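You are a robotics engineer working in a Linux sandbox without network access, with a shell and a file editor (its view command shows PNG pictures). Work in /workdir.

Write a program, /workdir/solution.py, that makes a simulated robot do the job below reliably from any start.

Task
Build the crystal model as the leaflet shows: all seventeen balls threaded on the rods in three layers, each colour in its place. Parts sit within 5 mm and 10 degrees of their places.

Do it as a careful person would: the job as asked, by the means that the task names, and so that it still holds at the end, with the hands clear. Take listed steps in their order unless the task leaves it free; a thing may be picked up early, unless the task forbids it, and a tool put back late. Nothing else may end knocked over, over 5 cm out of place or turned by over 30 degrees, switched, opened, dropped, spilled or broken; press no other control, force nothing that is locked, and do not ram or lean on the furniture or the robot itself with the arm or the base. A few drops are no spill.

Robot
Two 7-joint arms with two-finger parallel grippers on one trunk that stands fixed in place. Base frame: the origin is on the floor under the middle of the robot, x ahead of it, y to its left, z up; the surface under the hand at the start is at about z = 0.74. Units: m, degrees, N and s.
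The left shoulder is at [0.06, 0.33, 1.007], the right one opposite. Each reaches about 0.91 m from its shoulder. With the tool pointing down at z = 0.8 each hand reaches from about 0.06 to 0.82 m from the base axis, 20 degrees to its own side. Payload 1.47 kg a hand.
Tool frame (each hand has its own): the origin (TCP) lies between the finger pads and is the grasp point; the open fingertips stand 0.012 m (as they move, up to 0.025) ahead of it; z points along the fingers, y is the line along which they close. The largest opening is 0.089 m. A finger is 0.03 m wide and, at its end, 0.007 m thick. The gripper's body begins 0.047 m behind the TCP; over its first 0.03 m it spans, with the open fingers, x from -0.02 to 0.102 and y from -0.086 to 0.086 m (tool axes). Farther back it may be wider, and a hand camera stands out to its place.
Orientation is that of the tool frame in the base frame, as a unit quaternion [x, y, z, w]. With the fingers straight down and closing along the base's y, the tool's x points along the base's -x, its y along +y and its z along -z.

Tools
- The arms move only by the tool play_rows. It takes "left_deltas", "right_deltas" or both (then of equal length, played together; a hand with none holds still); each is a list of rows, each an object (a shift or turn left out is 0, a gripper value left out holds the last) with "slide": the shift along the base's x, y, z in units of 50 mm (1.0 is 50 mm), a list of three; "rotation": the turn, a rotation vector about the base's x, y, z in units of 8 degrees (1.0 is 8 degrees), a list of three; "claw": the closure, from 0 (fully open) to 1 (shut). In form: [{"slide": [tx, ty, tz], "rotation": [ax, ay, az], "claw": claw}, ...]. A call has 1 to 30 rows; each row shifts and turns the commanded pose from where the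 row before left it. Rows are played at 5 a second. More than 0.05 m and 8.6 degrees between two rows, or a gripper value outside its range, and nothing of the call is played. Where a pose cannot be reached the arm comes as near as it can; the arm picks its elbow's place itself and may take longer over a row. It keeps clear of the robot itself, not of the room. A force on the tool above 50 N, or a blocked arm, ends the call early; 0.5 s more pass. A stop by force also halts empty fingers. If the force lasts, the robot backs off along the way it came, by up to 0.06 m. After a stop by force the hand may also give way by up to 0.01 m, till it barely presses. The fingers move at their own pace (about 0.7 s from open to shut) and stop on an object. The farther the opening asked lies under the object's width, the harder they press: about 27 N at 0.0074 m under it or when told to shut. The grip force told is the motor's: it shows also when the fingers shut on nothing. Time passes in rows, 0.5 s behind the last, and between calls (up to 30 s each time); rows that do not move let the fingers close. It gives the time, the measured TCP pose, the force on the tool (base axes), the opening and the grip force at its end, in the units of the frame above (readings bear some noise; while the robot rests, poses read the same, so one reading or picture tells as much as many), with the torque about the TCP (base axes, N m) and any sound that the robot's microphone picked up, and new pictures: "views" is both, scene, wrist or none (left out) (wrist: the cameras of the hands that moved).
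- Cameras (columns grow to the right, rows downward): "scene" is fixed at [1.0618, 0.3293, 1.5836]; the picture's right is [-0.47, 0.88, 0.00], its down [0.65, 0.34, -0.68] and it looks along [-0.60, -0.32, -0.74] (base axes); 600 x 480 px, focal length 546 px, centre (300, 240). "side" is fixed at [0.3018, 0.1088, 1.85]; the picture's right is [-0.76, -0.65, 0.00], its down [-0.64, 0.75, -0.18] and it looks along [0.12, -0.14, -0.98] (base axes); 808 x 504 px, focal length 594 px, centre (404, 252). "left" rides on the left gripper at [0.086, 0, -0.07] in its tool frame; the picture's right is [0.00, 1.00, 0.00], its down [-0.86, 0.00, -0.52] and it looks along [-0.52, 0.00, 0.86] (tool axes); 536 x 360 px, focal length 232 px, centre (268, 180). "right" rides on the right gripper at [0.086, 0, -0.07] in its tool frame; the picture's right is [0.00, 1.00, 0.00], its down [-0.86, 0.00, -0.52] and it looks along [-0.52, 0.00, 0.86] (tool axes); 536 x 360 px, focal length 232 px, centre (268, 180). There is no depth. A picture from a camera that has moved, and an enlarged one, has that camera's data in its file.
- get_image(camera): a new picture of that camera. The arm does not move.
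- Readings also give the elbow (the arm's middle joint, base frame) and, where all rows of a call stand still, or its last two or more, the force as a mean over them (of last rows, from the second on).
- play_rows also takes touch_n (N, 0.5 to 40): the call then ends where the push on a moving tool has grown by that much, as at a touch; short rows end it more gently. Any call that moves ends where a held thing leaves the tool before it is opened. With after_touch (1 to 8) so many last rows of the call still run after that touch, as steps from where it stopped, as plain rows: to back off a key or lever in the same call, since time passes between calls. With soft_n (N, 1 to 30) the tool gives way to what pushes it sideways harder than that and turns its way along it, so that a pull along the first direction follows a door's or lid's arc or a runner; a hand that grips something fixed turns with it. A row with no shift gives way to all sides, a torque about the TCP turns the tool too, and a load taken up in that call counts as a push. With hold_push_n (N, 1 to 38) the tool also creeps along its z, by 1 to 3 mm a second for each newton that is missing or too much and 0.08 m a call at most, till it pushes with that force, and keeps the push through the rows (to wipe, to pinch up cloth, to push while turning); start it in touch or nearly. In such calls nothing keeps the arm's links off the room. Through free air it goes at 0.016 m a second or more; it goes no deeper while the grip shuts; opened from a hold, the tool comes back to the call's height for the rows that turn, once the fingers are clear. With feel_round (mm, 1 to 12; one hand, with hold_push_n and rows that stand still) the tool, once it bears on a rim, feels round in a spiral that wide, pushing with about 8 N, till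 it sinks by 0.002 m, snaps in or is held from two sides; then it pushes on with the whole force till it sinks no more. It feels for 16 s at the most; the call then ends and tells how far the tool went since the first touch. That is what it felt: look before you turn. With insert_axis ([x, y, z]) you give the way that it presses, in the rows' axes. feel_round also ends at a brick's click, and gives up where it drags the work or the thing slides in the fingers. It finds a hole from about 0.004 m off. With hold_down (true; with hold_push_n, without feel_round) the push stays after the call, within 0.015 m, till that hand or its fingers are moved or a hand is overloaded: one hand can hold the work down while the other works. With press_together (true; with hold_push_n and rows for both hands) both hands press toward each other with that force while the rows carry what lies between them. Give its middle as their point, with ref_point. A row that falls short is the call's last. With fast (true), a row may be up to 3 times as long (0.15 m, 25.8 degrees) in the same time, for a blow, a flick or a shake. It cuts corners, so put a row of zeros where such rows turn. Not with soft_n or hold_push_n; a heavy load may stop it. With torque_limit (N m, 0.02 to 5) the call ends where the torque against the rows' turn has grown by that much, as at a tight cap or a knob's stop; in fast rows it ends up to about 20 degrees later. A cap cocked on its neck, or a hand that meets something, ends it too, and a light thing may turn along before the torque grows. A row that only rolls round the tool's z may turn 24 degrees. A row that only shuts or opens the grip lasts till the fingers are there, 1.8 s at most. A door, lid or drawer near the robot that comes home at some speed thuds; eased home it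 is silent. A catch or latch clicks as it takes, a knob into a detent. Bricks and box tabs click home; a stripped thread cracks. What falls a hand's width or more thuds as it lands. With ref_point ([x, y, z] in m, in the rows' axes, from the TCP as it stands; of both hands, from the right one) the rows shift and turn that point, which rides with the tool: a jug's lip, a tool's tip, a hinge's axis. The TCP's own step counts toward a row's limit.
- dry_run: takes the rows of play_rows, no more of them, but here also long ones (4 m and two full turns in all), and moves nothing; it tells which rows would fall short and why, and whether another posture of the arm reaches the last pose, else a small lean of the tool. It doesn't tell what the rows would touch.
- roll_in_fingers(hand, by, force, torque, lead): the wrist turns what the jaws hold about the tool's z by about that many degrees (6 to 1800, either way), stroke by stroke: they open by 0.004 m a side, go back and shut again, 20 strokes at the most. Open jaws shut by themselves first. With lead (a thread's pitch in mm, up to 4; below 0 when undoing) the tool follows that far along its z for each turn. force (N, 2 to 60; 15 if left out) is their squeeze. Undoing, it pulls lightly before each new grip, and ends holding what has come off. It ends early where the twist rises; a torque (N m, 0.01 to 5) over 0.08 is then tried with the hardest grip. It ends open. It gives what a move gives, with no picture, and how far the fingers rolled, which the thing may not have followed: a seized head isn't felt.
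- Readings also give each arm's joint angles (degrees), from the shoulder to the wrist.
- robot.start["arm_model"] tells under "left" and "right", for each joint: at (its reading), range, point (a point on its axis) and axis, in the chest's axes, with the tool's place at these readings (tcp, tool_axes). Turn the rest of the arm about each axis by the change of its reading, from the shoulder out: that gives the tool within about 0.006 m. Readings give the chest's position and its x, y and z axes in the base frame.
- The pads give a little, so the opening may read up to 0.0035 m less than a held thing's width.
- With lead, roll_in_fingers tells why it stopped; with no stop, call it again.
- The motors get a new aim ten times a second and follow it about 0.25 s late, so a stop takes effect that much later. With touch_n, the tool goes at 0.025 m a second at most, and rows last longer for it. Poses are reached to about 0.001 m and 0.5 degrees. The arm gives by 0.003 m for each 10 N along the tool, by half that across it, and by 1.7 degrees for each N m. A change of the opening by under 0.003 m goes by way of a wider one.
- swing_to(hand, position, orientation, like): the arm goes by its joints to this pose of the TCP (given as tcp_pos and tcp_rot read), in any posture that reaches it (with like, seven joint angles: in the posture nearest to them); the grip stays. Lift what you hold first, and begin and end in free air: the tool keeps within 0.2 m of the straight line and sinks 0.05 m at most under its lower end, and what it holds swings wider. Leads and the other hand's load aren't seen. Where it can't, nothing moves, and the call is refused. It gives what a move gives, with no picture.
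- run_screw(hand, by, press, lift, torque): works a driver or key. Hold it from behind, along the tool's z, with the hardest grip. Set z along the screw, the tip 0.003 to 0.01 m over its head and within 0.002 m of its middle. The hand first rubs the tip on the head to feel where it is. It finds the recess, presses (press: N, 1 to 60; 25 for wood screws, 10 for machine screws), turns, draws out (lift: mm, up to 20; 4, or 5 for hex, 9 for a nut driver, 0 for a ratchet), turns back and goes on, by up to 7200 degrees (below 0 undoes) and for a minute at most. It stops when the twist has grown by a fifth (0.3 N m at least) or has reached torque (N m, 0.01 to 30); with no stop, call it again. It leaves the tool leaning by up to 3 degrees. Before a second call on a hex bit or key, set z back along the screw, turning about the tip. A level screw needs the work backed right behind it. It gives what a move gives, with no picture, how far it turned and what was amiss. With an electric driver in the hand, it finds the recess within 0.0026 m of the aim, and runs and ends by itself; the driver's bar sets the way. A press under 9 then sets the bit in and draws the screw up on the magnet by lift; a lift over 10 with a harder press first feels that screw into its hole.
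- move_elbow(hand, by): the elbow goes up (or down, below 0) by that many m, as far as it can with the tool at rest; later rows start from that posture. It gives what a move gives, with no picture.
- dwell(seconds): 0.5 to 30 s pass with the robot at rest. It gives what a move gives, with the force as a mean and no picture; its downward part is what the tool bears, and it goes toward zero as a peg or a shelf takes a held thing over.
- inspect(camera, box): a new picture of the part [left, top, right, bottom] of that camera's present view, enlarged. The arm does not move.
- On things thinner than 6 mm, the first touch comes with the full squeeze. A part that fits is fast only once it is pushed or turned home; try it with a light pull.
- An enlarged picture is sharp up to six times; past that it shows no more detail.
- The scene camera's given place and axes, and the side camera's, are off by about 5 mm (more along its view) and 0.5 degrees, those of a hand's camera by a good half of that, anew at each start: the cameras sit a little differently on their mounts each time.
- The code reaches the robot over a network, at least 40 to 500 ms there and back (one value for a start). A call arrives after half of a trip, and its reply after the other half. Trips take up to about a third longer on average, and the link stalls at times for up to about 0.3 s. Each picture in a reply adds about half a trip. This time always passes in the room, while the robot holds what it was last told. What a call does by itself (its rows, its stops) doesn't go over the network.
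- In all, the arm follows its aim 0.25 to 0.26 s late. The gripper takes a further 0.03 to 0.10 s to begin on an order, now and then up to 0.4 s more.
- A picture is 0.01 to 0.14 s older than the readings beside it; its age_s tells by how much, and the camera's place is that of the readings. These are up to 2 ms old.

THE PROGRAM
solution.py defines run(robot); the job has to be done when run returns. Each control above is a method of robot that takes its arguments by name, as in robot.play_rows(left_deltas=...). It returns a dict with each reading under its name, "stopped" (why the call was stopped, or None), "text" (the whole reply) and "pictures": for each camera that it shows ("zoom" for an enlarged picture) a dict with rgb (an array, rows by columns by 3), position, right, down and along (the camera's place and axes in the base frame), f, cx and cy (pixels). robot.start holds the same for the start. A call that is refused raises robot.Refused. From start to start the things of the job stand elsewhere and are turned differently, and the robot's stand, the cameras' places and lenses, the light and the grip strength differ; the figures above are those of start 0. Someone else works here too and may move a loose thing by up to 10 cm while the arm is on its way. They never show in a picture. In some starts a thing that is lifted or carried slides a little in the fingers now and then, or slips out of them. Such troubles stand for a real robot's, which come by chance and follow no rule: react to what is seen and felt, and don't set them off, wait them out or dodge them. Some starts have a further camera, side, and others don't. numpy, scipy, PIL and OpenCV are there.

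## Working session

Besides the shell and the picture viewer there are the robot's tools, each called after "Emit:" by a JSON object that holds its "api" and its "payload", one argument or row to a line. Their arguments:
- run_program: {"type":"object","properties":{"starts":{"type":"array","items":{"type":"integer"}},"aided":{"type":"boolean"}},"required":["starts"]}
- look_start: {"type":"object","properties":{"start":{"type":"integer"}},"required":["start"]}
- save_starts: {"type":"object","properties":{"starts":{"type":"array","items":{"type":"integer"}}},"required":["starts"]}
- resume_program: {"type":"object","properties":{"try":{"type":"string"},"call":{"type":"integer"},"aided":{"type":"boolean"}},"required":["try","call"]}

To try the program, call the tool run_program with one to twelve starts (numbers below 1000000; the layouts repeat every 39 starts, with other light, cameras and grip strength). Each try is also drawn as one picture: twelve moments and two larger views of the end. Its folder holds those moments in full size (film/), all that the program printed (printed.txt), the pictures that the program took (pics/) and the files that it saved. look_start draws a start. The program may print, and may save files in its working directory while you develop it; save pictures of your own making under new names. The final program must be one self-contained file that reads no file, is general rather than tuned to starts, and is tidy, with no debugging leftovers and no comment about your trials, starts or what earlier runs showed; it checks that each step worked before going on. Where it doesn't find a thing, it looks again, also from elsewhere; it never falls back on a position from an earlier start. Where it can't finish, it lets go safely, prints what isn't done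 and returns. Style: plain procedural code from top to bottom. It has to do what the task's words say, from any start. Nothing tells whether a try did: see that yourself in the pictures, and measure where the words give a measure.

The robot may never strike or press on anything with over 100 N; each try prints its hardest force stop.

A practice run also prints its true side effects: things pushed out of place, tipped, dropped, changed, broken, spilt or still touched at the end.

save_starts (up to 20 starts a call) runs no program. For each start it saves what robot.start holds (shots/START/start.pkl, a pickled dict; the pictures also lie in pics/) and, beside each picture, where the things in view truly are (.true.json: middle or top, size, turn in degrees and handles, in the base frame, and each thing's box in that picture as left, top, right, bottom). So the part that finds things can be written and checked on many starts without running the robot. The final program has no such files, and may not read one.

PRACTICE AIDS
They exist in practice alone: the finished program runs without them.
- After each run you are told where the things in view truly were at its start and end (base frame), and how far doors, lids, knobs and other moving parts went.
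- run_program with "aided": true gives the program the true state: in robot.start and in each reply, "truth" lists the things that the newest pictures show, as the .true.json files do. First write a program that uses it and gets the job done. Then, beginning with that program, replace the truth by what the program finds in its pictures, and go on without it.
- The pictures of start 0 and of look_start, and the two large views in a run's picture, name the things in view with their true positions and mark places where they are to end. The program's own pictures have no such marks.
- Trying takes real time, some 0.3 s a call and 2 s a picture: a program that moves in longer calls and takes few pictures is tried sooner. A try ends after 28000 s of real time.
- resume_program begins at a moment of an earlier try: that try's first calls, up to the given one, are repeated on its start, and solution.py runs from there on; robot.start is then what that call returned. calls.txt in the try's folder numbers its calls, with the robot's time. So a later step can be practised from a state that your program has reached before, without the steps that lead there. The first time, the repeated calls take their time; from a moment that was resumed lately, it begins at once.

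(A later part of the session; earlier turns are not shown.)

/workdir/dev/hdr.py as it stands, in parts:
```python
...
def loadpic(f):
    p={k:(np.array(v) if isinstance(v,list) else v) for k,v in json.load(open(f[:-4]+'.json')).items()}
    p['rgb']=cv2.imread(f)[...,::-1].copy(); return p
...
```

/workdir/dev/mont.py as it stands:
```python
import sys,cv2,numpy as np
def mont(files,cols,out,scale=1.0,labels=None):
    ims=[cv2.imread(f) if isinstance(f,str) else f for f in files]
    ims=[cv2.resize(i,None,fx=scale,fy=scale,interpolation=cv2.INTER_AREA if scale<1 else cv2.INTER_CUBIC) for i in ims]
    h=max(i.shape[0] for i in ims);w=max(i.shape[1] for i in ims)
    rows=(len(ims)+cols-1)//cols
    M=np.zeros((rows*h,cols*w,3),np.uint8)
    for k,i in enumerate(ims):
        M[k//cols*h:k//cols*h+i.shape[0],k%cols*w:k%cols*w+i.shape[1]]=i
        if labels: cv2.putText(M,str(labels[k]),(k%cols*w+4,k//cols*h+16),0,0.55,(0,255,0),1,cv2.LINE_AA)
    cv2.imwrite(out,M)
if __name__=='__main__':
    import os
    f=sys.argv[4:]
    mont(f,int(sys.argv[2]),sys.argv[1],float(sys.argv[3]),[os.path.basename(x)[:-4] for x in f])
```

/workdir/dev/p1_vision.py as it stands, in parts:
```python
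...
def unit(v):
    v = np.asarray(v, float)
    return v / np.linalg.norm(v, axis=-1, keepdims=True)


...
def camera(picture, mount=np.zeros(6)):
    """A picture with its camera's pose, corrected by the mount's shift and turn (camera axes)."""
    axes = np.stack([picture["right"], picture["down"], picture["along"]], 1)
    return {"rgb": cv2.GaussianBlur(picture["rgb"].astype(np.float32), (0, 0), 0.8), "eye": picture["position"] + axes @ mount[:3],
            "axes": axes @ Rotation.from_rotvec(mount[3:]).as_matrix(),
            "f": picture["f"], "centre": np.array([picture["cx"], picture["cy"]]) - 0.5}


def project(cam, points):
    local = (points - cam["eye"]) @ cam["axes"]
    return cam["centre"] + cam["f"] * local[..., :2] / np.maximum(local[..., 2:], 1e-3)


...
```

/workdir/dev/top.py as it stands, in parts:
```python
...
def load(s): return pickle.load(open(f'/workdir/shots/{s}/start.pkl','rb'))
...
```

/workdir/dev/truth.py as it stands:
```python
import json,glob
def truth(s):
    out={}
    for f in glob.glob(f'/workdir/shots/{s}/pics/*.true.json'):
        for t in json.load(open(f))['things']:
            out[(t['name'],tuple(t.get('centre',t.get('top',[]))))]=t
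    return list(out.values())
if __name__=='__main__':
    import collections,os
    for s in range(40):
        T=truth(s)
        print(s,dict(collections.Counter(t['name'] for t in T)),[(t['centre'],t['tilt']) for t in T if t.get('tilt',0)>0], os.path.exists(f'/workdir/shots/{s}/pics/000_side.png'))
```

View /workdir/tmp/a.png

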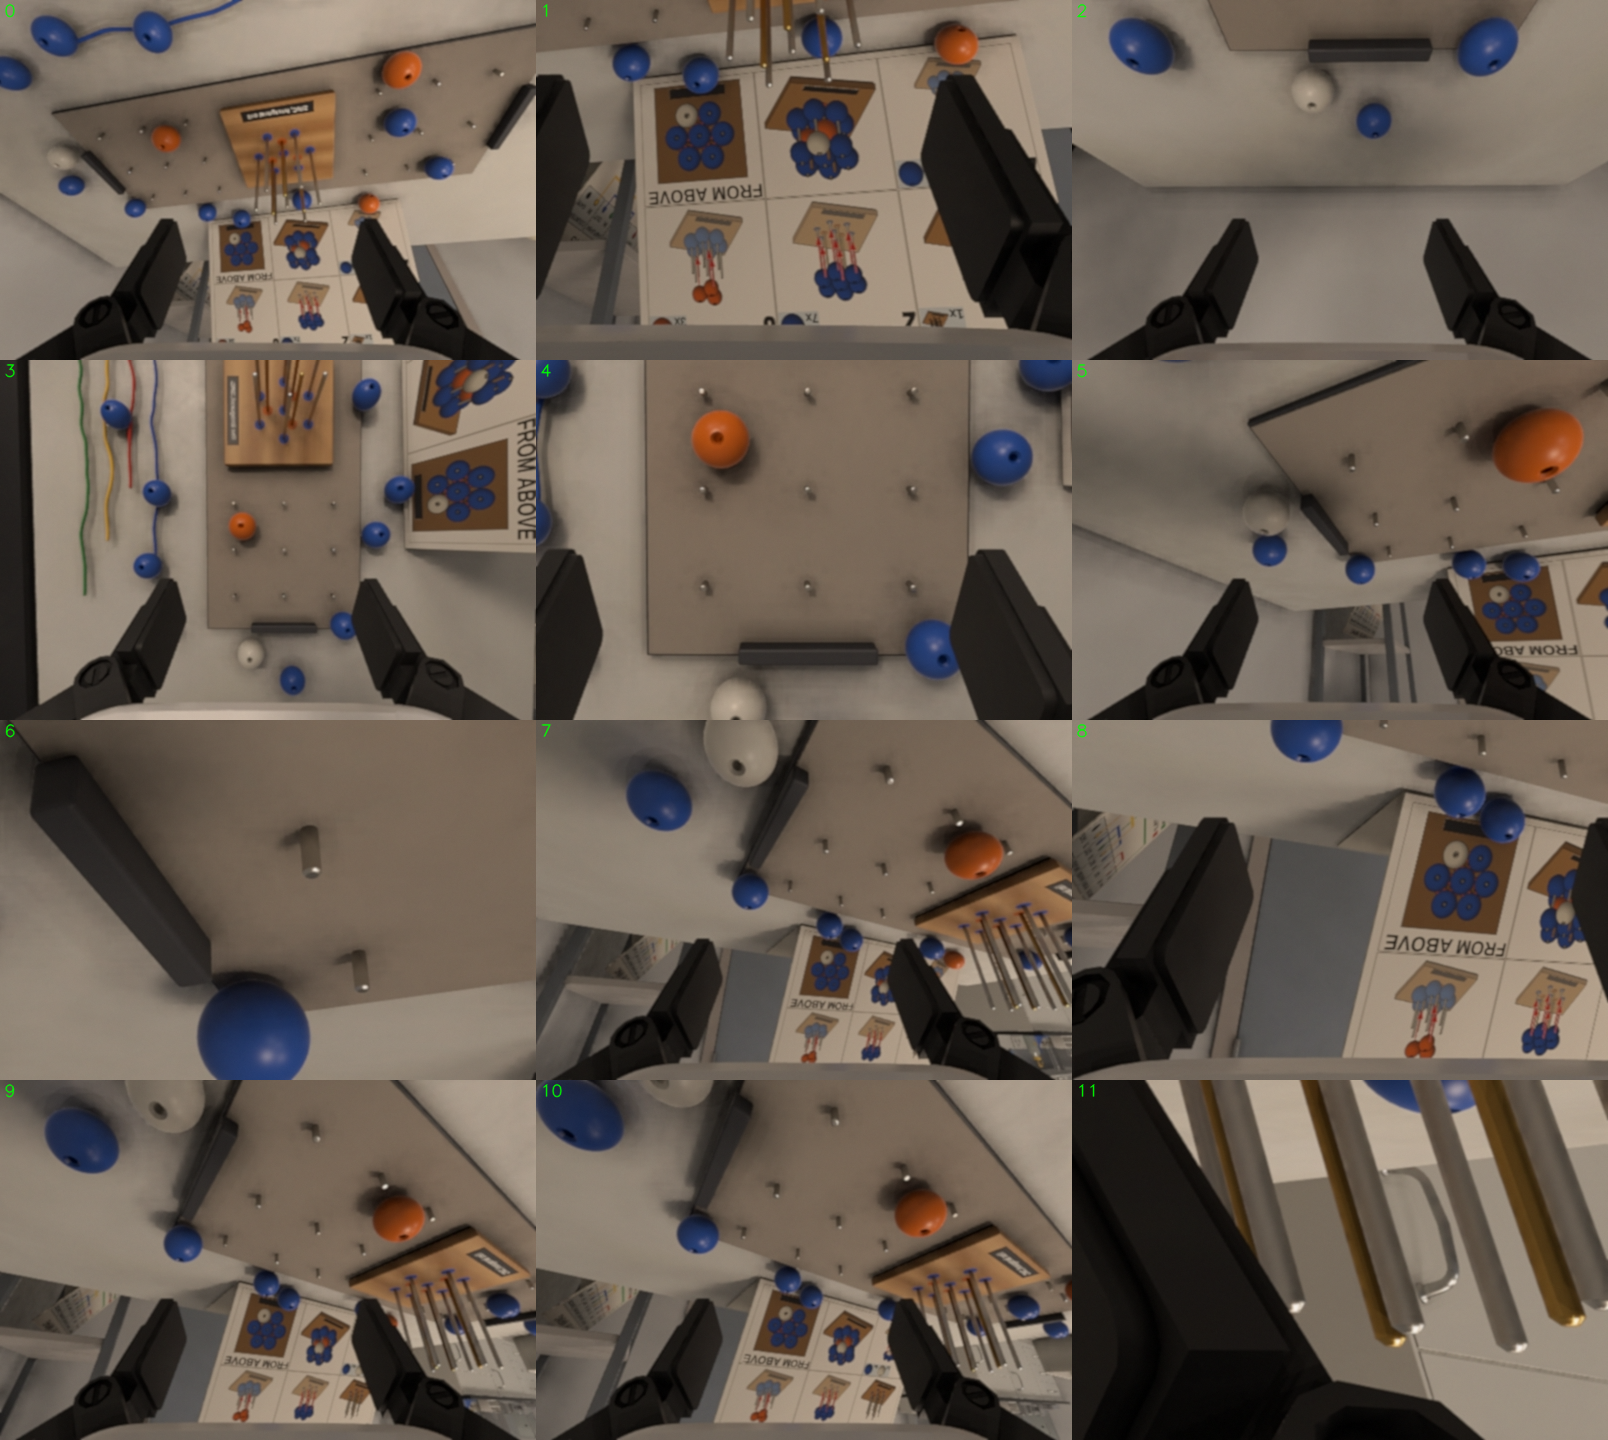

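```bash
cd /workdir; ls; ls dev tmp runs; cat dev/base.py; cat dev/hdr.py; cat dev/p1_vision.py
```

```text
dev
pics
runs
shots
solution.py
start0
tmp
dev:
base.py
hdr.py
mont.py
p1_vision.py
top.py
truth.py

runs:
002_start1
004_start0
005_start0
006_start0
007_start0

tmp:
a.png
b.png
bases.npy
cal0.npy
g.py
prof
t0.png
t1.py
t12.png
t2.py
t24.png
t3.py
t36.png
t4.py
import numpy as np, pickle
from scipy.spatial.transform import Rotation as Rot
DOWN=Rot.from_quat([0,1,0,0])
S={}
def upd(r):
    if 'left_tcp_pos' in r: S.update(r)
    return r
def pose(h): return np.array(S[h+'_tcp_pos']),Rot.from_quat(S[h+'_tcp_rot'])
def ori(yaw,tilt=0,roll=0): return Rot.from_euler('z',yaw,degrees=True)*DOWN*Rot.from_euler('YX',[tilt,roll],degrees=True)
def go(robot,h,p,R=None,claw=None,step=0.04,**kw):
    p0,R0=pose(h)
    if R is None: R=R0
    d=np.array(p)-p0; w=(R*R0.inv()).as_rotvec(degrees=True)
    n=int(max(1,np.ceil(np.linalg.norm(d)/step),np.ceil(np.linalg.norm(w)/8)))
    rows=[{'slide':list(d/n/0.05),'rotation':list(w/n/8)} for i in range(n)]
    if claw is not None: rows[0]['claw']=claw
    for i in range(0,n,30):
        r=upd(robot.play_rows(**{h+'_deltas':rows[i:i+30]},**kw))
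    p1,R1=pose(h)
    print(h,'go',np.round(p,4),'err mm',np.round((p1-p)*1000,1),'deg',np.round((R1*R.inv()).as_rotvec(degrees=True),2),r['stopped'],S[h+'_joint angles'],'t',S['time'],'w',S[h+'_gripper_width'])
    return r
def claw(robot,h,c):
    r=upd(robot.play_rows(**{h+'_deltas':[{'claw':c}]}))
    print('claw',c,S[h+'_gripper_width'],S[h+'_grasp_force'],S['time'])
    return r
def proj(p,P):
    d=np.asarray(P,float)-p['position']
    z=d@p['along']
    return np.stack([p['cx']+p['f']*(d@p['right'])/z,p['cy']+p['f']*(d@p['down'])/z],-1)
LOG=[]
def snap(robot,cam,box=None,tag=''):
    if box is None:
        r=robot.get_image(camera=cam); p=r['pictures'][cam]
    else:
        r=robot.inspect(camera=cam,box=[int(b) for b in box]); p=r['pictures']['zoom']
    LOG.append(dict(tag=tag,cam=cam,pic=p,S={k:v for k,v in S.items() if k not in('pictures','arm_model')},truth=r.get('truth')))
    return p
def campose(h):
    p,R=pose(h); M=R.as_matrix()
    return dict(position=p+M@[0.086,0,-0.07],right=M@[0,1,0],down=M@[-0.8563,0,-0.5165],along=M@[-0.5165,0,0.8563],f=231.6,cx=268,cy=180)
def around(c,P,rad,W=536,H=360):
    uv=proj(c,P); r=rad*c['f']/((np.array(P)-c['position'])@c['along'])
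    return [max(0,uv[0]-r*W/H),max(0,uv[1]-r),min(W,uv[0]+r*W/H),min(H,uv[1]+r)]
def save(name='log.pkl'): pickle.dump(LOG,open(name,'wb'))
import cv2, numpy as np, json, glob, pickle, sys, time
from scipy.optimize import least_squares
from scipy.spatial.transform import Rotation
sys.path.insert(0,'/workdir/dev')
from mont import mont
from truth import truth
RADIUS=0.02; MOUTH=0.005
def loadpic(f):
    p={k:(np.array(v) if isinstance(v,list) else v) for k,v in json.load(open(f[:-4]+'.json')).items()}
    p['rgb']=cv2.imread(f)[...,::-1].copy(); return p
def start(s): return pickle.load(open(f'/workdir/shots/{s}/start.pkl','rb'))
BORE_EDGES=((0.0046,0.01946,0.12),(0.003,0.0179,0.2))
# ---------------------------------------------------------------- pictures

def unit(v):
    v = np.asarray(v, float)
    return v / np.linalg.norm(v, axis=-1, keepdims=True)


def across(axis):
    """Two unit vectors square to each other and to the axis (or to each of many axes)."""
    first = unit(np.cross(axis, [0.61, 0.79, 0.02]))
    return first, np.cross(axis, first)


def circle(n):
    angle = np.arange(n) * 2 * np.pi / n
    return np.stack([np.cos(angle), np.sin(angle)], 1)


def camera(picture, mount=np.zeros(6)):
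    """A picture with its camera's pose, corrected by the mount's shift and turn (camera axes)."""
    axes = np.stack([picture["right"], picture["down"], picture["along"]], 1)
    return {"rgb": cv2.GaussianBlur(picture["rgb"].astype(np.float32), (0, 0), 0.8), "eye": picture["position"] + axes @ mount[:3],
            "axes": axes @ Rotation.from_rotvec(mount[3:]).as_matrix(),
            "f": picture["f"], "centre": np.array([picture["cx"], picture["cy"]]) - 0.5}


def project(cam, points):
    local = (points - cam["eye"]) @ cam["axes"]
    return cam["centre"] + cam["f"] * local[..., :2] / np.maximum(local[..., 2:], 1e-3)


def in_picture(cam, points, border=0):
    pixel = project(cam, points)
    return ((pixel >= border) & (pixel < np.array(cam["rgb"].shape[1::-1]) - border)).all(-1)


def sample(image, pixels):
    """The image's values at a grid of pixels (rows by columns by 2)."""
    return cv2.remap(image, pixels.astype(np.float32), None, cv2.INTER_LINEAR, borderMode=cv2.BORDER_REPLICATE)


def tints(rgb):
    """How blue, how orange and how wood-brown each colour is, from 0 to 1."""
    red, green, blue = np.moveaxis(rgb + 4.0, -1, 0)
    warm = np.log(red / blue)
    redness = np.log(red / green)
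    is_blue = np.clip((-warm - 0.25) / 0.3, 0, 1) * np.clip((np.log(blue / green) - 0.1) / 0.15, 0, 1)
    is_orange = np.clip((warm - 0.7) / 0.3, 0, 1) * np.clip((redness - 0.45) / 0.15, 0, 1)
    is_wood = np.clip((warm - 0.45) / 0.2, 0, 1) * (1 - is_orange)
    return {"blue": is_blue, "orange": is_orange, "wood": is_wood}


def fit_ring(edges, radii, slack, stretch):
    """Fits a circle to edge strengths given along spokes (spokes by radii; radius 1 is the expected one).

    Its middle may lie slack off, its radius stretch. Gives the shift, the radius and the share of spokes that agree.
    """
    spokes = circle(len(edges))
    step = radii[1] - radii[0]
    strong = np.sqrt(np.maximum(edges, 0) / (np.percentile(edges.max(1), 60) + 1e-9)).clip(0, 1)
    shifts = np.arange(-slack, slack + 1e-9, 2 * step)
    trials = np.stack(np.meshgrid(shifts, shifts, 1 + np.arange(-stretch, stretch + 1e-9, step)), -1).reshape(-1, 3)

    def curve(ring):
        along = ring[..., :2] @ spokes.T
        aside = (ring[..., :2] ** 2).sum(-1, keepdims=True) - along ** 2
        return along + np.sqrt(np.maximum(ring[..., 2:] ** 2 - aside, 0))

    rows = np.arange(len(edges))
    index = np.rint((curve(trials) - radii[0]) / step).astype(int).clip(0, len(radii) - 1)
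    ring = trials[np.argmax(strong[rows, index].sum(1))]
    design = np.column_stack([spokes, np.ones(len(edges))])
    for reach in (3.5, 2.5):
        near = np.abs(radii - curve(ring)[:, None]) < reach * step
        peak = np.where(near, edges, -np.inf).argmax(1).clip(1, len(radii) - 2)
        before, top, after = edges[rows, peak - 1], edges[rows, peak], edges[rows, peak + 1]
        good = (top > before) & (top >= after) & (strong[rows, peak] > 0.35)
        if good.mean() < 0.25:
            return ring[:2], ring[2], 0.0
        found = radii[peak] + step * 0.5 * (after - before) / np.maximum(2 * top - before - after, 1e-9)
        for _ in range(4):
            miss = np.where(good, found - curve(ring), 0)
            weighted = design.T * good / (1 + (miss / (0.6 * step)) ** 2)
            ring = ring + np.linalg.solve(weighted @ design + 0.05 * np.eye(3), weighted @ miss)
    return ring[:2], ring[2], np.mean(good & (np.abs(curve(ring) - found) < 1.2 * step))


def fit_ball(cam, guess, slack=0.25, stretch=0.1):
    """The middle of the ball near the guess, from its outline, and the share of the outline that was seen."""
    middle = np.array(guess, float)
    for slack, stretch in ((slack, stretch), (0.04, 0.04)):
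        distance = np.linalg.norm(middle - cam["eye"])
        ray = (middle - cam["eye"]) / distance
        spread = np.tan(np.arcsin(RADIUS / distance))
        sides = np.array(across(ray)) * spread
        step = np.clip(0.45 / (spread * cam["f"]), 0.008 if slack < 0.1 else 0.02, 0.04)
        radii = 1 + step * np.arange(-int((1.5 * slack + stretch) / step) - 5, int((1.5 * slack + stretch) / step) + 6)
        colours = sample(cam["rgb"], project(cam, cam["eye"] + ray + (circle(72) @ sides)[:, None] * radii[:, None]))
        edges = np.linalg.norm(np.gradient(colours, axis=1), axis=2) / np.sqrt(colours.mean(2) + 20)
        shift, size, share = fit_ring(edges, radii, slack, stretch)
        middle = cam["eye"] + unit(ray + shift @ sides) * RADIUS / np.sin(np.arctan(spread * size))
    return middle, share


def ball_colour(cam, middle):
    """The colour of the ball at this place, or None if it has none of the three."""
    sides = np.array(across(unit(middle - cam["eye"]))) * RADIUS
    colours = sample(cam["rgb"], project(cam, middle + (circle(16) @ sides)[:, None] * np.array([[0.3], [0.55], [0.8]])))
    tint = {name: value.mean() for name, value in tints(colours).items()}
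    for name in ("blue", "orange"):
        if tint[name] > 0.5:
            return name
    pale = sum(tint.values()) < 0.45 and np.percentile(colours.mean(2), 30) > 0.5 * np.median(cam["rgb"][::8, ::8])
    return "white" if pale else None


def find_bore(cam, middle):
    """The direction from the ball's middle to the mouth of its bore, and how plainly that mouth shows (up to 1)."""
    image = np.log(cam["rgb"].max(2) + 8)
    facing = unit(cam["eye"] - middle)
    horizon = RADIUS / np.linalg.norm(cam["eye"] - middle)
    best, plainness = facing, 0.0
    for reach, step, gap in ((1.3, 0.035, 0.0006), (0.08, 0.006, 0.0003)):
        offsets = np.arange(-reach, reach + 1e-9, step)
        grid = np.stack(np.meshgrid(offsets, offsets), -1).reshape(-1, 2)
        angle = np.linalg.norm(grid, axis=1, keepdims=True)
        axes = np.cos(angle) * best + np.sinc(angle / np.pi) * grid @ np.array(across(best))
        axes = axes[axes @ facing > horizon + 0.2]
        spokes = circle(24) @ np.stack(across(axes), 1)
        score = 0
        for radius, level, full in BORE_EDGES:
            outer, inner = (sample(image, project(cam, middle + level * axes[:, None] + (radius + side) * spokes))
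                            for side in (gap, -gap))
            score = score + np.clip((outer - inner) / full, -1, 1).mean(1) / len(BORE_EDGES)
        best, plainness = axes[np.argmax(score)], max(plainness, score.max())
    return best, plainness


def at_height(cam, point, height):
    """Where the line of sight through a point reaches this height."""
    return cam["eye"] + (point - cam["eye"]) * (height - cam["eye"][2]) / (point - cam["eye"])[..., 2:]


def spot_balls(cam, height, low, high):
    """The round things of a ball's size and colour that lie at about this height between two corners (x, y)."""
    grid = np.stack(np.meshgrid(np.arange(low[0], high[0], 0.003), np.arange(low[1], high[1], 0.003), [height],
                                indexing="ij"), -1)[:, :, 0]
    shown = in_picture(cam, grid, 6)
    right, down = (cv2.Sobel(cam["rgb"], cv2.CV_32F, *order, scale=0.125) for order in ((1, 0), (0, 1)))
    energy = (right ** 2 + down ** 2).sum(2)
    # Edge directions as doubled angles, so that an edge counts whichever of its sides is the brighter.
    doubled = ((right + 1j * down) ** 2).sum(2) / (energy + 3 * np.median(energy) + 0.3)
    middles = grid[shown]
    pixels, first, second = (
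        (project(cam, middles + RADIUS * side) @ [1, 1j]).astype(np.complex64)
        for side in (0, *across(unit(middles - cam["eye"]))))
    first, second = first - pixels, second - pixels
    total = np.zeros(len(middles), np.float32)
    for cos, sin in circle(24).tolist():
        spot = pixels + cos * first + sin * second + (0.5 + 0.5j)
        tangent = (cos * second - sin * first) ** 2
        edge = doubled[spot.imag.astype(int).clip(0, len(doubled) - 1), spot.real.astype(int).clip(0, doubled.shape[1] - 1)]
        total -= (edge * tangent.conj()).real / np.abs(tangent)
    roundness = np.zeros(shown.shape, np.float32)
    roundness[shown] = total / 24
    balls = []
    for row, column in np.argwhere((roundness > 0.4) & (roundness == cv2.dilate(roundness, np.ones((15, 15))))):
        colour = ball_colour(cam, grid[row, column])
        if colour:
            middle, share = fit_ball(cam, grid[row, column], 0.12, 0.05)
            balls.append({"middle": at_height(cam, middle, height), "colour": colour,
                          "sure": share * roundness[row, column], "share": share, "round": roundness[row, column], "raw": middle})
    return balls
```

```bash
cd /workdir; cat solution.py | tail -60; ls runs/007_start0 runs/007_start0/pics; cat dev/top.py dev/truth.py dev/mont.py
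```

```text
import numpy as np, pickle
from scipy.spatial.transform import Rotation as Rot
DOWN=Rot.from_quat([0,1,0,0])
S={}
def upd(r):
    if 'left_tcp_pos' in r: S.update(r)
    return r
def pose(h): return np.array(S[h+'_tcp_pos']),Rot.from_quat(S[h+'_tcp_rot'])
def ori(yaw,tilt=0,roll=0): return Rot.from_euler('z',yaw,degrees=True)*DOWN*Rot.from_euler('YX',[tilt,roll],degrees=True)
def go(robot,h,p,R=None,claw=None,step=0.04,**kw):
    p0,R0=pose(h)
    if R is None: R=R0
    d=np.array(p)-p0; w=(R*R0.inv()).as_rotvec(degrees=True)
    n=int(max(1,np.ceil(np.linalg.norm(d)/step),np.ceil(np.linalg.norm(w)/8)))
    rows=[{'slide':list(d/n/0.05),'rotation':list(w/n/8)} for i in range(n)]
    if claw is not None: rows[0]['claw']=claw
    for i in range(0,n,30):
        r=upd(robot.play_rows(**{h+'_deltas':rows[i:i+30]},**kw))
    p1,R1=pose(h)
    print(h,'go',np.round(p,4),'err mm',np.round((p1-p)*1000,1),'deg',np.round((R1*R.inv()).as_rotvec(degrees=True),2),r['stopped'],S[h+'_joint angles'],'t',S['time'],'w',S[h+'_gripper_width'])
    return r
def claw(robot,h,c):
    r=upd(robot.play_rows(**{h+'_deltas':[{'claw':c}]}))
    print('claw',c,S[h+'_gripper_width'],S[h+'_grasp_force'],S['time'])
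    return r
def proj(p,P):
    d=np.asarray(P,float)-p['position']
    z=d@p['along']
    return np.stack([p['cx']+p['f']*(d@p['right'])/z,p['cy']+p['f']*(d@p['down'])/z],-1)
LOG=[]
def snap(robot,cam,box=None,tag=''):
    if box is None:
        r=robot.get_image(camera=cam); p=r['pictures'][cam]
    else:
        r=robot.inspect(camera=cam,box=[int(b) for b in box]); p=r['pictures']['zoom']
    LOG.append(dict(tag=tag,cam=cam,pic=p,S={k:v for k,v in S.items() if k not in('pictures','arm_model')},truth=r.get('truth')))
    return p
def campose(h):
    p,R=pose(h); M=R.as_matrix()
    return dict(position=p+M@[0.086,0,-0.07],right=M@[0,1,0],down=M@[-0.8563,0,-0.5165],along=M@[-0.5165,0,0.8563],f=231.6,cx=268,cy=180)
def around(c,P,rad,W=536,H=360):
    uv=proj(c,P); r=rad*c['f']/((np.array(P)-c['position'])@c['along'])
    return [max(0,uv[0]-r*W/H),max(0,uv[1]-r),min(W,uv[0]+r*W/H),min(H,uv[1]+r)]
def save(name='log.pkl'): pickle.dump(LOG,open(name,'wb'))
def run(robot):
    upd(robot.start); h='right'
    go(robot,'left',[0.35,0.45,1.05],ori(30))
    def view(p,R,targets):
        go(robot,h,p,R); upd(robot.play_rows(right_deltas=[{}]))
        snap(robot,h,tag='full')
        for t,r in targets: snap(robot,h,around(campose(h),t,r),tag='z')
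    view([0.45,0.02,1.0],ori(-10,-15),[([0.9,0.0,0.87],0.2)])
    view([0.55,-0.30,0.92],ori(-90,-30),[])
    view([0.56,-0.2,1.0],ori(-90,30),[([0.58,-0.22,0.75],0.13)])
    view([0.50,-0.26,0.86],ori(-20,-30),[([0.6,-0.27,0.755],0.05)])
    view([0.62,-0.36,0.90],ori(-280,-30),[([0.85,-0.2,0.82],0.16)])
    view([0.42,0.0,0.92],ori(-200,70) if False else ori(-280,-30),[])
    view([0.58,-0.10,0.90],ori(-270,-30),[([0.58,0.0,0.86],0.03)])
    save()
runs/007_start0:
calls.txt
film
film.png
log.pkl
pics
printed.txt
solution.py

runs/007_start0/pics:
000_left.json
000_left.png
000_right.json
000_right.png
000_scene.json
000_scene.png
000_side.json
000_side.png
005_right.json
005_right.png
006_zoom.json
006_zoom.png
009_right.json
009_right.png
013_right.json
013_right.png
014_zoom.json
014_zoom.png
018_right.json
018_right.png
019_zoom.json
019_zoom.png
022_right.json
022_right.png
023_zoom.json
023_zoom.png
027_right.json
027_right.png
031_right.json
031_right.png
032_zoom.json
032_zoom.png
import pickle,sys,cv2,numpy as np
sys.path.insert(0,'/workdir/dev')
from mont import mont
def proj(p,P):
    d=np.asarray(P,float)-p['position']
    z=d@p['along']
    return np.stack([p['cx']+p['f']*(d@p['right'])/z,p['cy']+p['f']*(d@p['down'])/z],-1)
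def top(p,x0=0.2,x1=1.1,y0=-0.55,y1=0.7,res=0.002,z=0.75):
    X,Y=np.meshgrid(np.arange(x1,x0,-res),np.arange(y1,y0,-res),indexing='ij')
    uv=proj(p,np.stack([X,Y,X*0+z],-1)).astype(np.float32)
    return cv2.remap(p['rgb'][...,::-1].copy(),uv[...,0]-.5,uv[...,1]-.5,cv2.INTER_CUBIC)
def load(s): return pickle.load(open(f'/workdir/shots/{s}/start.pkl','rb'))
if __name__=='__main__':
    for k in range(0,39,12):
        ss=list(range(k,min(39,k+12)))
        mont([top(load(s)['pictures']['side']) for s in ss],3,f'/workdir/tmp/t{k}.png',1,ss)
import json,glob
def truth(s):
    out={}
    for f in glob.glob(f'/workdir/shots/{s}/pics/*.true.json'):
        for t in json.load(open(f))['things']:
            out[(t['name'],tuple(t.get('centre',t.get('top',[]))))]=t
    return list(out.values())
if __name__=='__main__':
    import collections,os
    for s in range(40):
        T=truth(s)
        print(s,dict(collections.Counter(t['name'] for t in T)),[(t['centre'],t['tilt']) for t in T if t.get('tilt',0)>0], os.path.exists(f'/workdir/shots/{s}/pics/000_side.png'))
import sys,cv2,numpy as np
def mont(files,cols,out,scale=1.0,labels=None):
    ims=[cv2.imread(f) if isinstance(f,str) else f for f in files]
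    ims=[cv2.resize(i,None,fx=scale,fy=scale,interpolation=cv2.INTER_AREA if scale<1 else cv2.INTER_CUBIC) for i in ims]
    h=max(i.shape[0] for i in ims);w=max(i.shape[1] for i in ims)
    rows=(len(ims)+cols-1)//cols
    M=np.zeros((rows*h,cols*w,3),np.uint8)
    for k,i in enumerate(ims):
        M[k//cols*h:k//cols*h+i.shape[0],k%cols*w:k%cols*w+i.shape[1]]=i
        if labels: cv2.putText(M,str(labels[k]),(k%cols*w+4,k//cols*h+16),0,0.55,(0,255,0),1,cv2.LINE_AA)
    cv2.imwrite(out,M)
if __name__=='__main__':
    import os
    f=sys.argv[4:]
    mont(f,int(sys.argv[2]),sys.argv[1],float(sys.argv[3]),[os.path.basename(x)[:-4] for x in f])
```

```bash
cd /workdir; P=runs/007_start0/pics; python3 dev/mont.py tmp/a.png 3 1 $P/005_right.png $P/006_zoom.png $P/009_right.png $P/013_right.png $P/014_zoom.png $P/018_right.png $P/019_zoom.png $P/022_right.png $P/023_zoom.png $P/027_right.png $P/031_right.png $P/032_zoom.png; python3 -c "
import numpy as np; print(np.load('tmp/cal0.npy'))"
```

```text
[ 5.79273539e-01  2.00654087e-02 -3.01230991e-03  4.08783452e-02
  7.63387976e-01  8.69591521e-01  8.69622504e-01  4.36427660e-04
  3.84653777e-04 -6.23891714e-03 -4.20732907e-03 -8.15440793e-03
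  2.95368473e-03]
```

View /workdir/tmp/a.png

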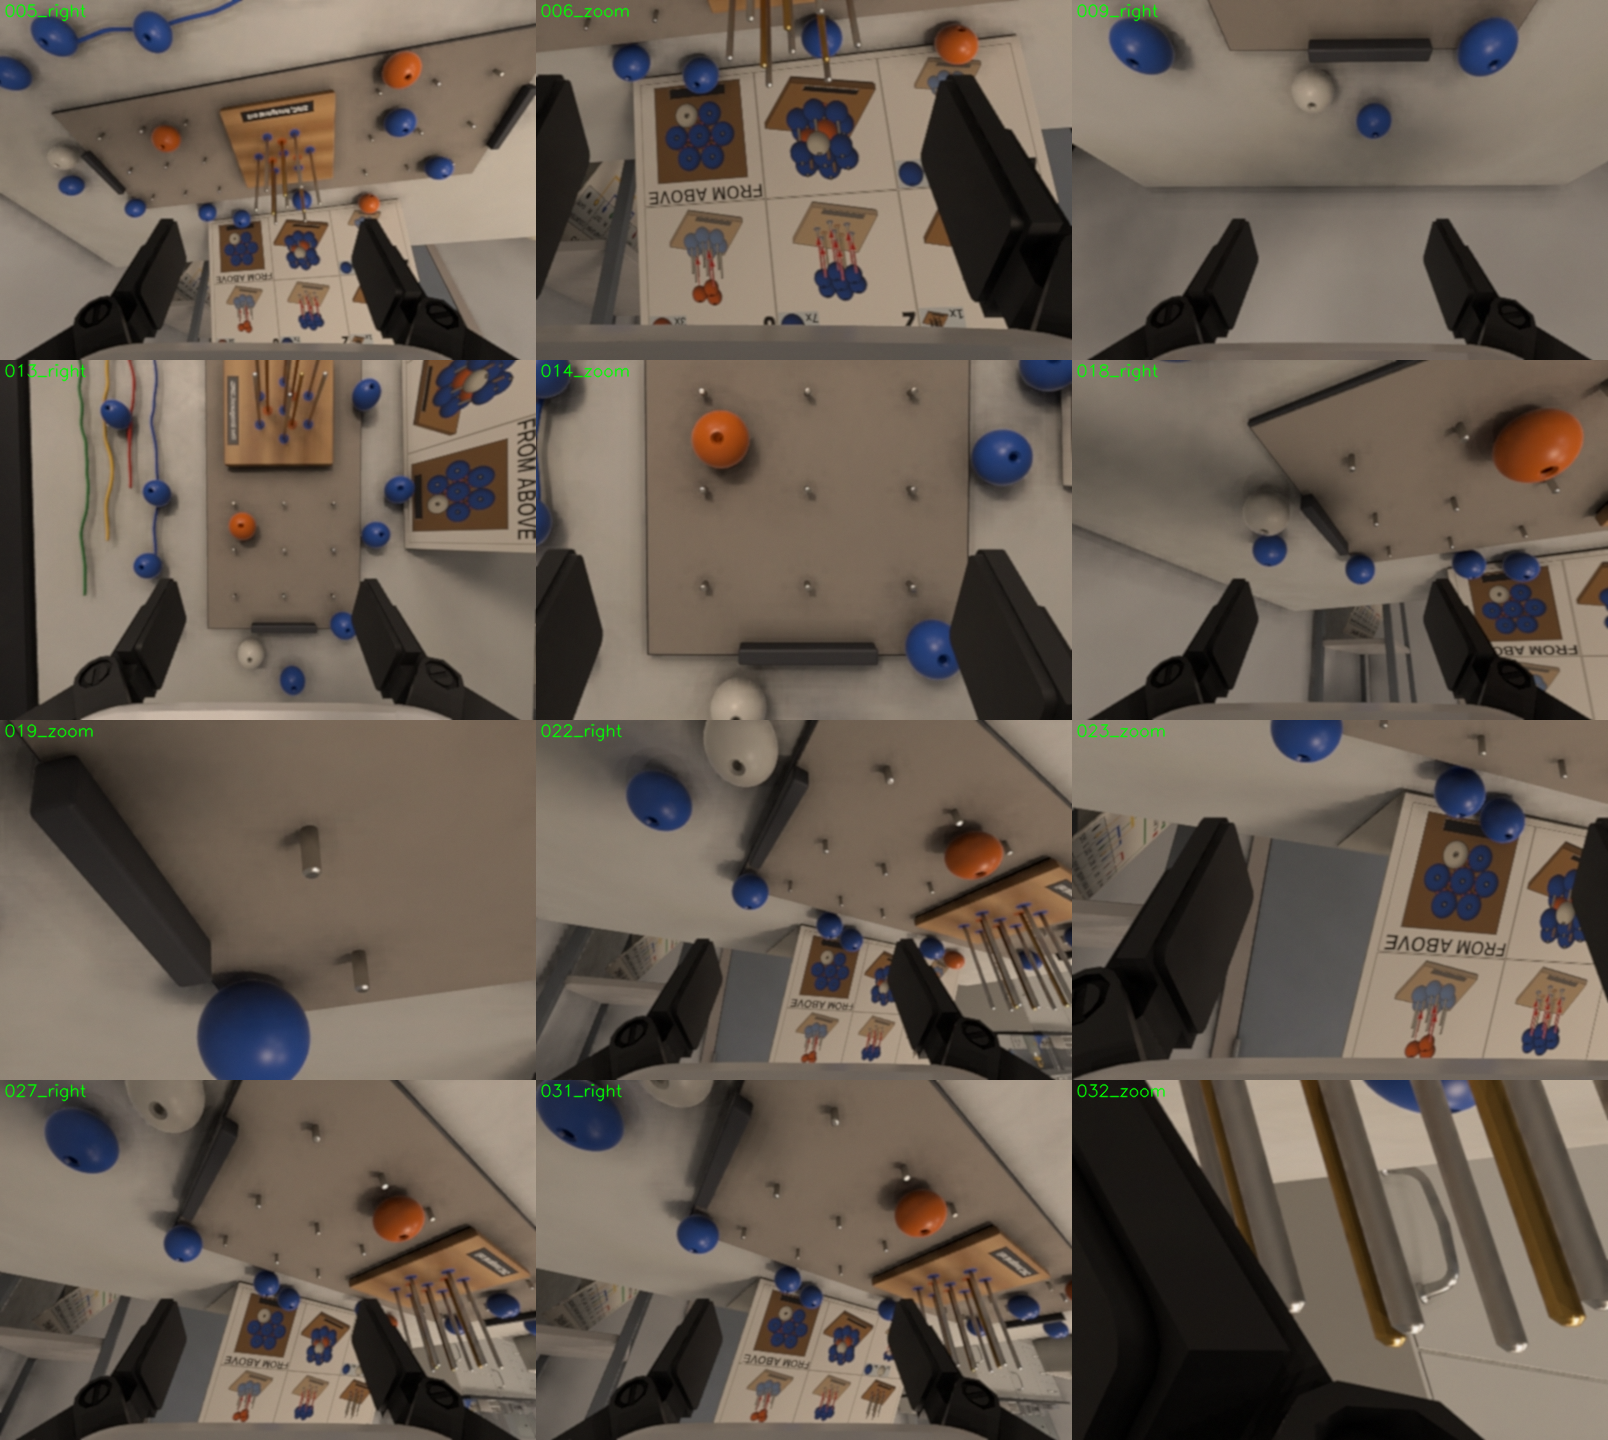

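View /workdir/start0/pics/000_scene.png

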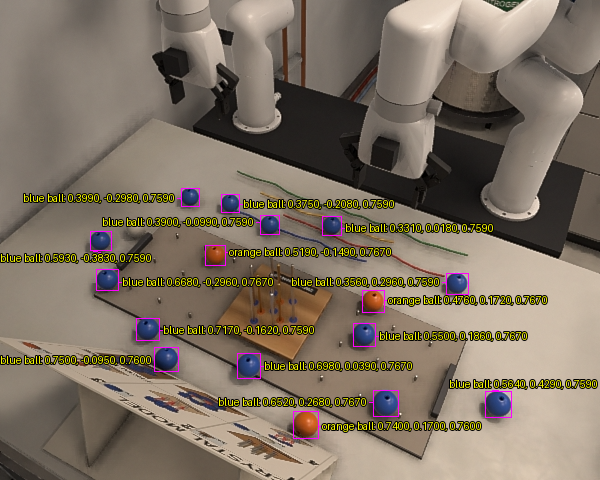

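```bash
cd /workdir; cat > tmp/t5.py <<'E'
import sys; sys.path.insert(0,'/workdir/dev')
from hdr import *
exec(open('/workdir/dev/p1_vision.py').read())
np.set_printoptions(precision=4,suppress=True)
cal=np.load('tmp/cal0.npy'); m=cal[7:]
C={n:camera(loadpic(f'runs/007_start0/pics/{n}.png'),m) for n in '005_right 006_zoom 009_right 013_right 014_zoom 018_right 019_zoom 022_right 023_zoom 027_right 031_right 032_zoom'.split()}
def ray(n,u,v):
    c=C[n]; return c['eye'],unit(c['axes']@np.r_[(np.array([u,v])-c['centre'])/c['f'],1])
def plane(n,u,v,z):
    e,d=ray(n,u,v); return e+d*(z-e[2])/d[2]
def tri(*obs):
    A=0;b=0
    for o in obs:
        e,d=ray(*o); P=np.eye(3)-np.outer(d,d); A=A+P; b=b+P@e
    p=np.linalg.solve(A,b)
    return p,[np.round(project(C[o[0]],p)-o[1:],1) for o in obs]
B=np.array([cal[0],cal[1],0])
print('peg',tri(('014_zoom',167,226),('018_right',281,107),('022_right',356,60)))
print('peg',tri(('014_zoom',271,226),('019_zoom',313,153)))
print('peg',tri(('014_zoom',376,226),('019_zoom',362,269)))
for uv in [(166,31),(271,31),(375,32),(166,129),(272,129),(376,130),(167,226),(271,226),(376,226)]:
    print(plane('014_zoom',*uv,0.762)-B)
print('tray',plane('014_zoom',112,293,0.748)-B,plane('014_zoom',433,295,0.748)-B, plane('005_right',52,112,0.748)-B)
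print('handle',tri(('014_zoom',203,304),('009_right',237,61),('019_zoom',31,88)),tri(('014_zoom',342,305),('009_right',359,60),('019_zoom',176,262)))
print('handle2',tri(('014_zoom',203,291),('009_right',237,49),('019_zoom',66,93)),tri(('014_zoom',342,292),('009_right',359,48),('019_zoom',208,267)))
print('leaflet bl',tri(('006_zoom',98,82),('023_zoom',333,73),('013_right',406,188)))
print('leaflet br',plane('006_zoom',481,37,0.742),plane('005_right',402,199,0.742))
print('white dot',tri(('006_zoom',151,116),('023_zoom',383,135),('013_right',438,144)))
print('base corners',[plane('013_right',u,v,0.7634)-B for u,v in ((226,104),(332,104))])
print('rod tips',[C['032_zoom']['eye']])
for uv in ((225,232),(326,266),(344,253),(447,272),(503,245)):
    e,d=ray('032_zoom',*uv)
    for a,r in [(0,0)]+[(a,.041) for a in (90,30,-30,-90,-150,150)]+[(a,.041/3**.5) for a in (180,60,-60)]:
        p=cal[:2]+r*np.array([np.cos(np.radians(a)),np.sin(np.radians(a))])
        t=(p-e[:2])@d[:2]/(d[:2]@d[:2]); q=e+t*d
        if np.linalg.norm(q[:2]-p)<0.003: print(uv,a,r,q,np.linalg.norm(q[:2]-p))
E
python3 tmp/t5.py
```

```text
peg (array([ 0.5035, -0.2543,  0.7601]), [array([-0.4, -0.7]), array([-0.3,  0.4]), array([-0.6,  0.1])])
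peg (array([ 0.5782, -0.2547,  0.7617]), [array([0. , 0.4]), array([ 1. , -0.4])])
peg (array([ 0.6527, -0.2549,  0.7619]), [array([0.1, 0.6]), array([ 1.3, -0.5])])
[-0.0748 -0.1359  0.762 ]
[-0.0008 -0.1363  0.762 ]
[ 0.0721 -0.1374  0.762 ]
[-0.0753 -0.2051  0.762 ]
[-0.0002 -0.2053  0.762 ]
[ 0.0731 -0.2062  0.762 ]
[-0.0752 -0.2743  0.762 ]
[-0.0011 -0.2744  0.762 ]
[ 0.0734 -0.2745  0.762 ]
tray [-0.1189 -0.3285  0.748 ] [ 0.1194 -0.3298  0.748 ] [-0.122 -0.324  0.748]
handle (array([ 0.5297, -0.3099,  0.7612]), [array([ 0.4, -1.4]), array([-0.1,  0.8]), array([-1.8,  0.1])]) (array([ 0.6304, -0.3112,  0.7602]), [array([ 1.9, -1. ]), array([-2.2,  1.4]), array([ 1.4, -0.4])])
handle2 (array([ 0.5305, -0.2998,  0.7635]), [array([ 1.2, -1. ]), array([-0.8,  2.8]), array([ 4. , -3.9])]) (array([ 0.6277, -0.2995,  0.7643]), [array([-0.7, -1.9]), array([0.3, 2.9]), array([ 1.2, -2.4])])
leaflet bl (array([ 0.7698, -0.1837,  0.746 ]), [array([-0.4, -0.7]), array([-0.7,  0.7]), array([ 0.1, -0.6])])
leaflet br [0.7639 0.2383 0.742 ] [0.7635 0.2451 0.742 ]
white dot (array([ 0.7897, -0.1209,  0.7856]), [array([-0.4, -0.2]), array([-0.2, -0.1]), array([ 0.2, -0.5])])
base corners [array([-0.085 , -0.0785,  0.7634]), array([ 0.0709, -0.0797,  0.7634])]
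rod tips [array([ 0.4462, -0.3119,  0.903 ])]
(225, 232) -90 0.041 [ 0.5791 -0.0209  0.8717] 0.00014964335108798646
(225, 232) -60 0.023671361036774658 [0.5889 0.0006 0.8694] 0.0023988535754962156
(326, 266) 60 0.023671361036774658 [0.5912 0.0405 0.8718] 0.00010292699651430895
(344, 253) 0 0 [0.5793 0.02   0.8717] 8.016218097988659e-05
(447, 272) 90 0.041 [0.5796 0.061  0.8719] 0.00033972017270808477
(503, 245) 180 0.023671361036774658 [0.5559 0.02   0.8717] 0.000283196276816676
```

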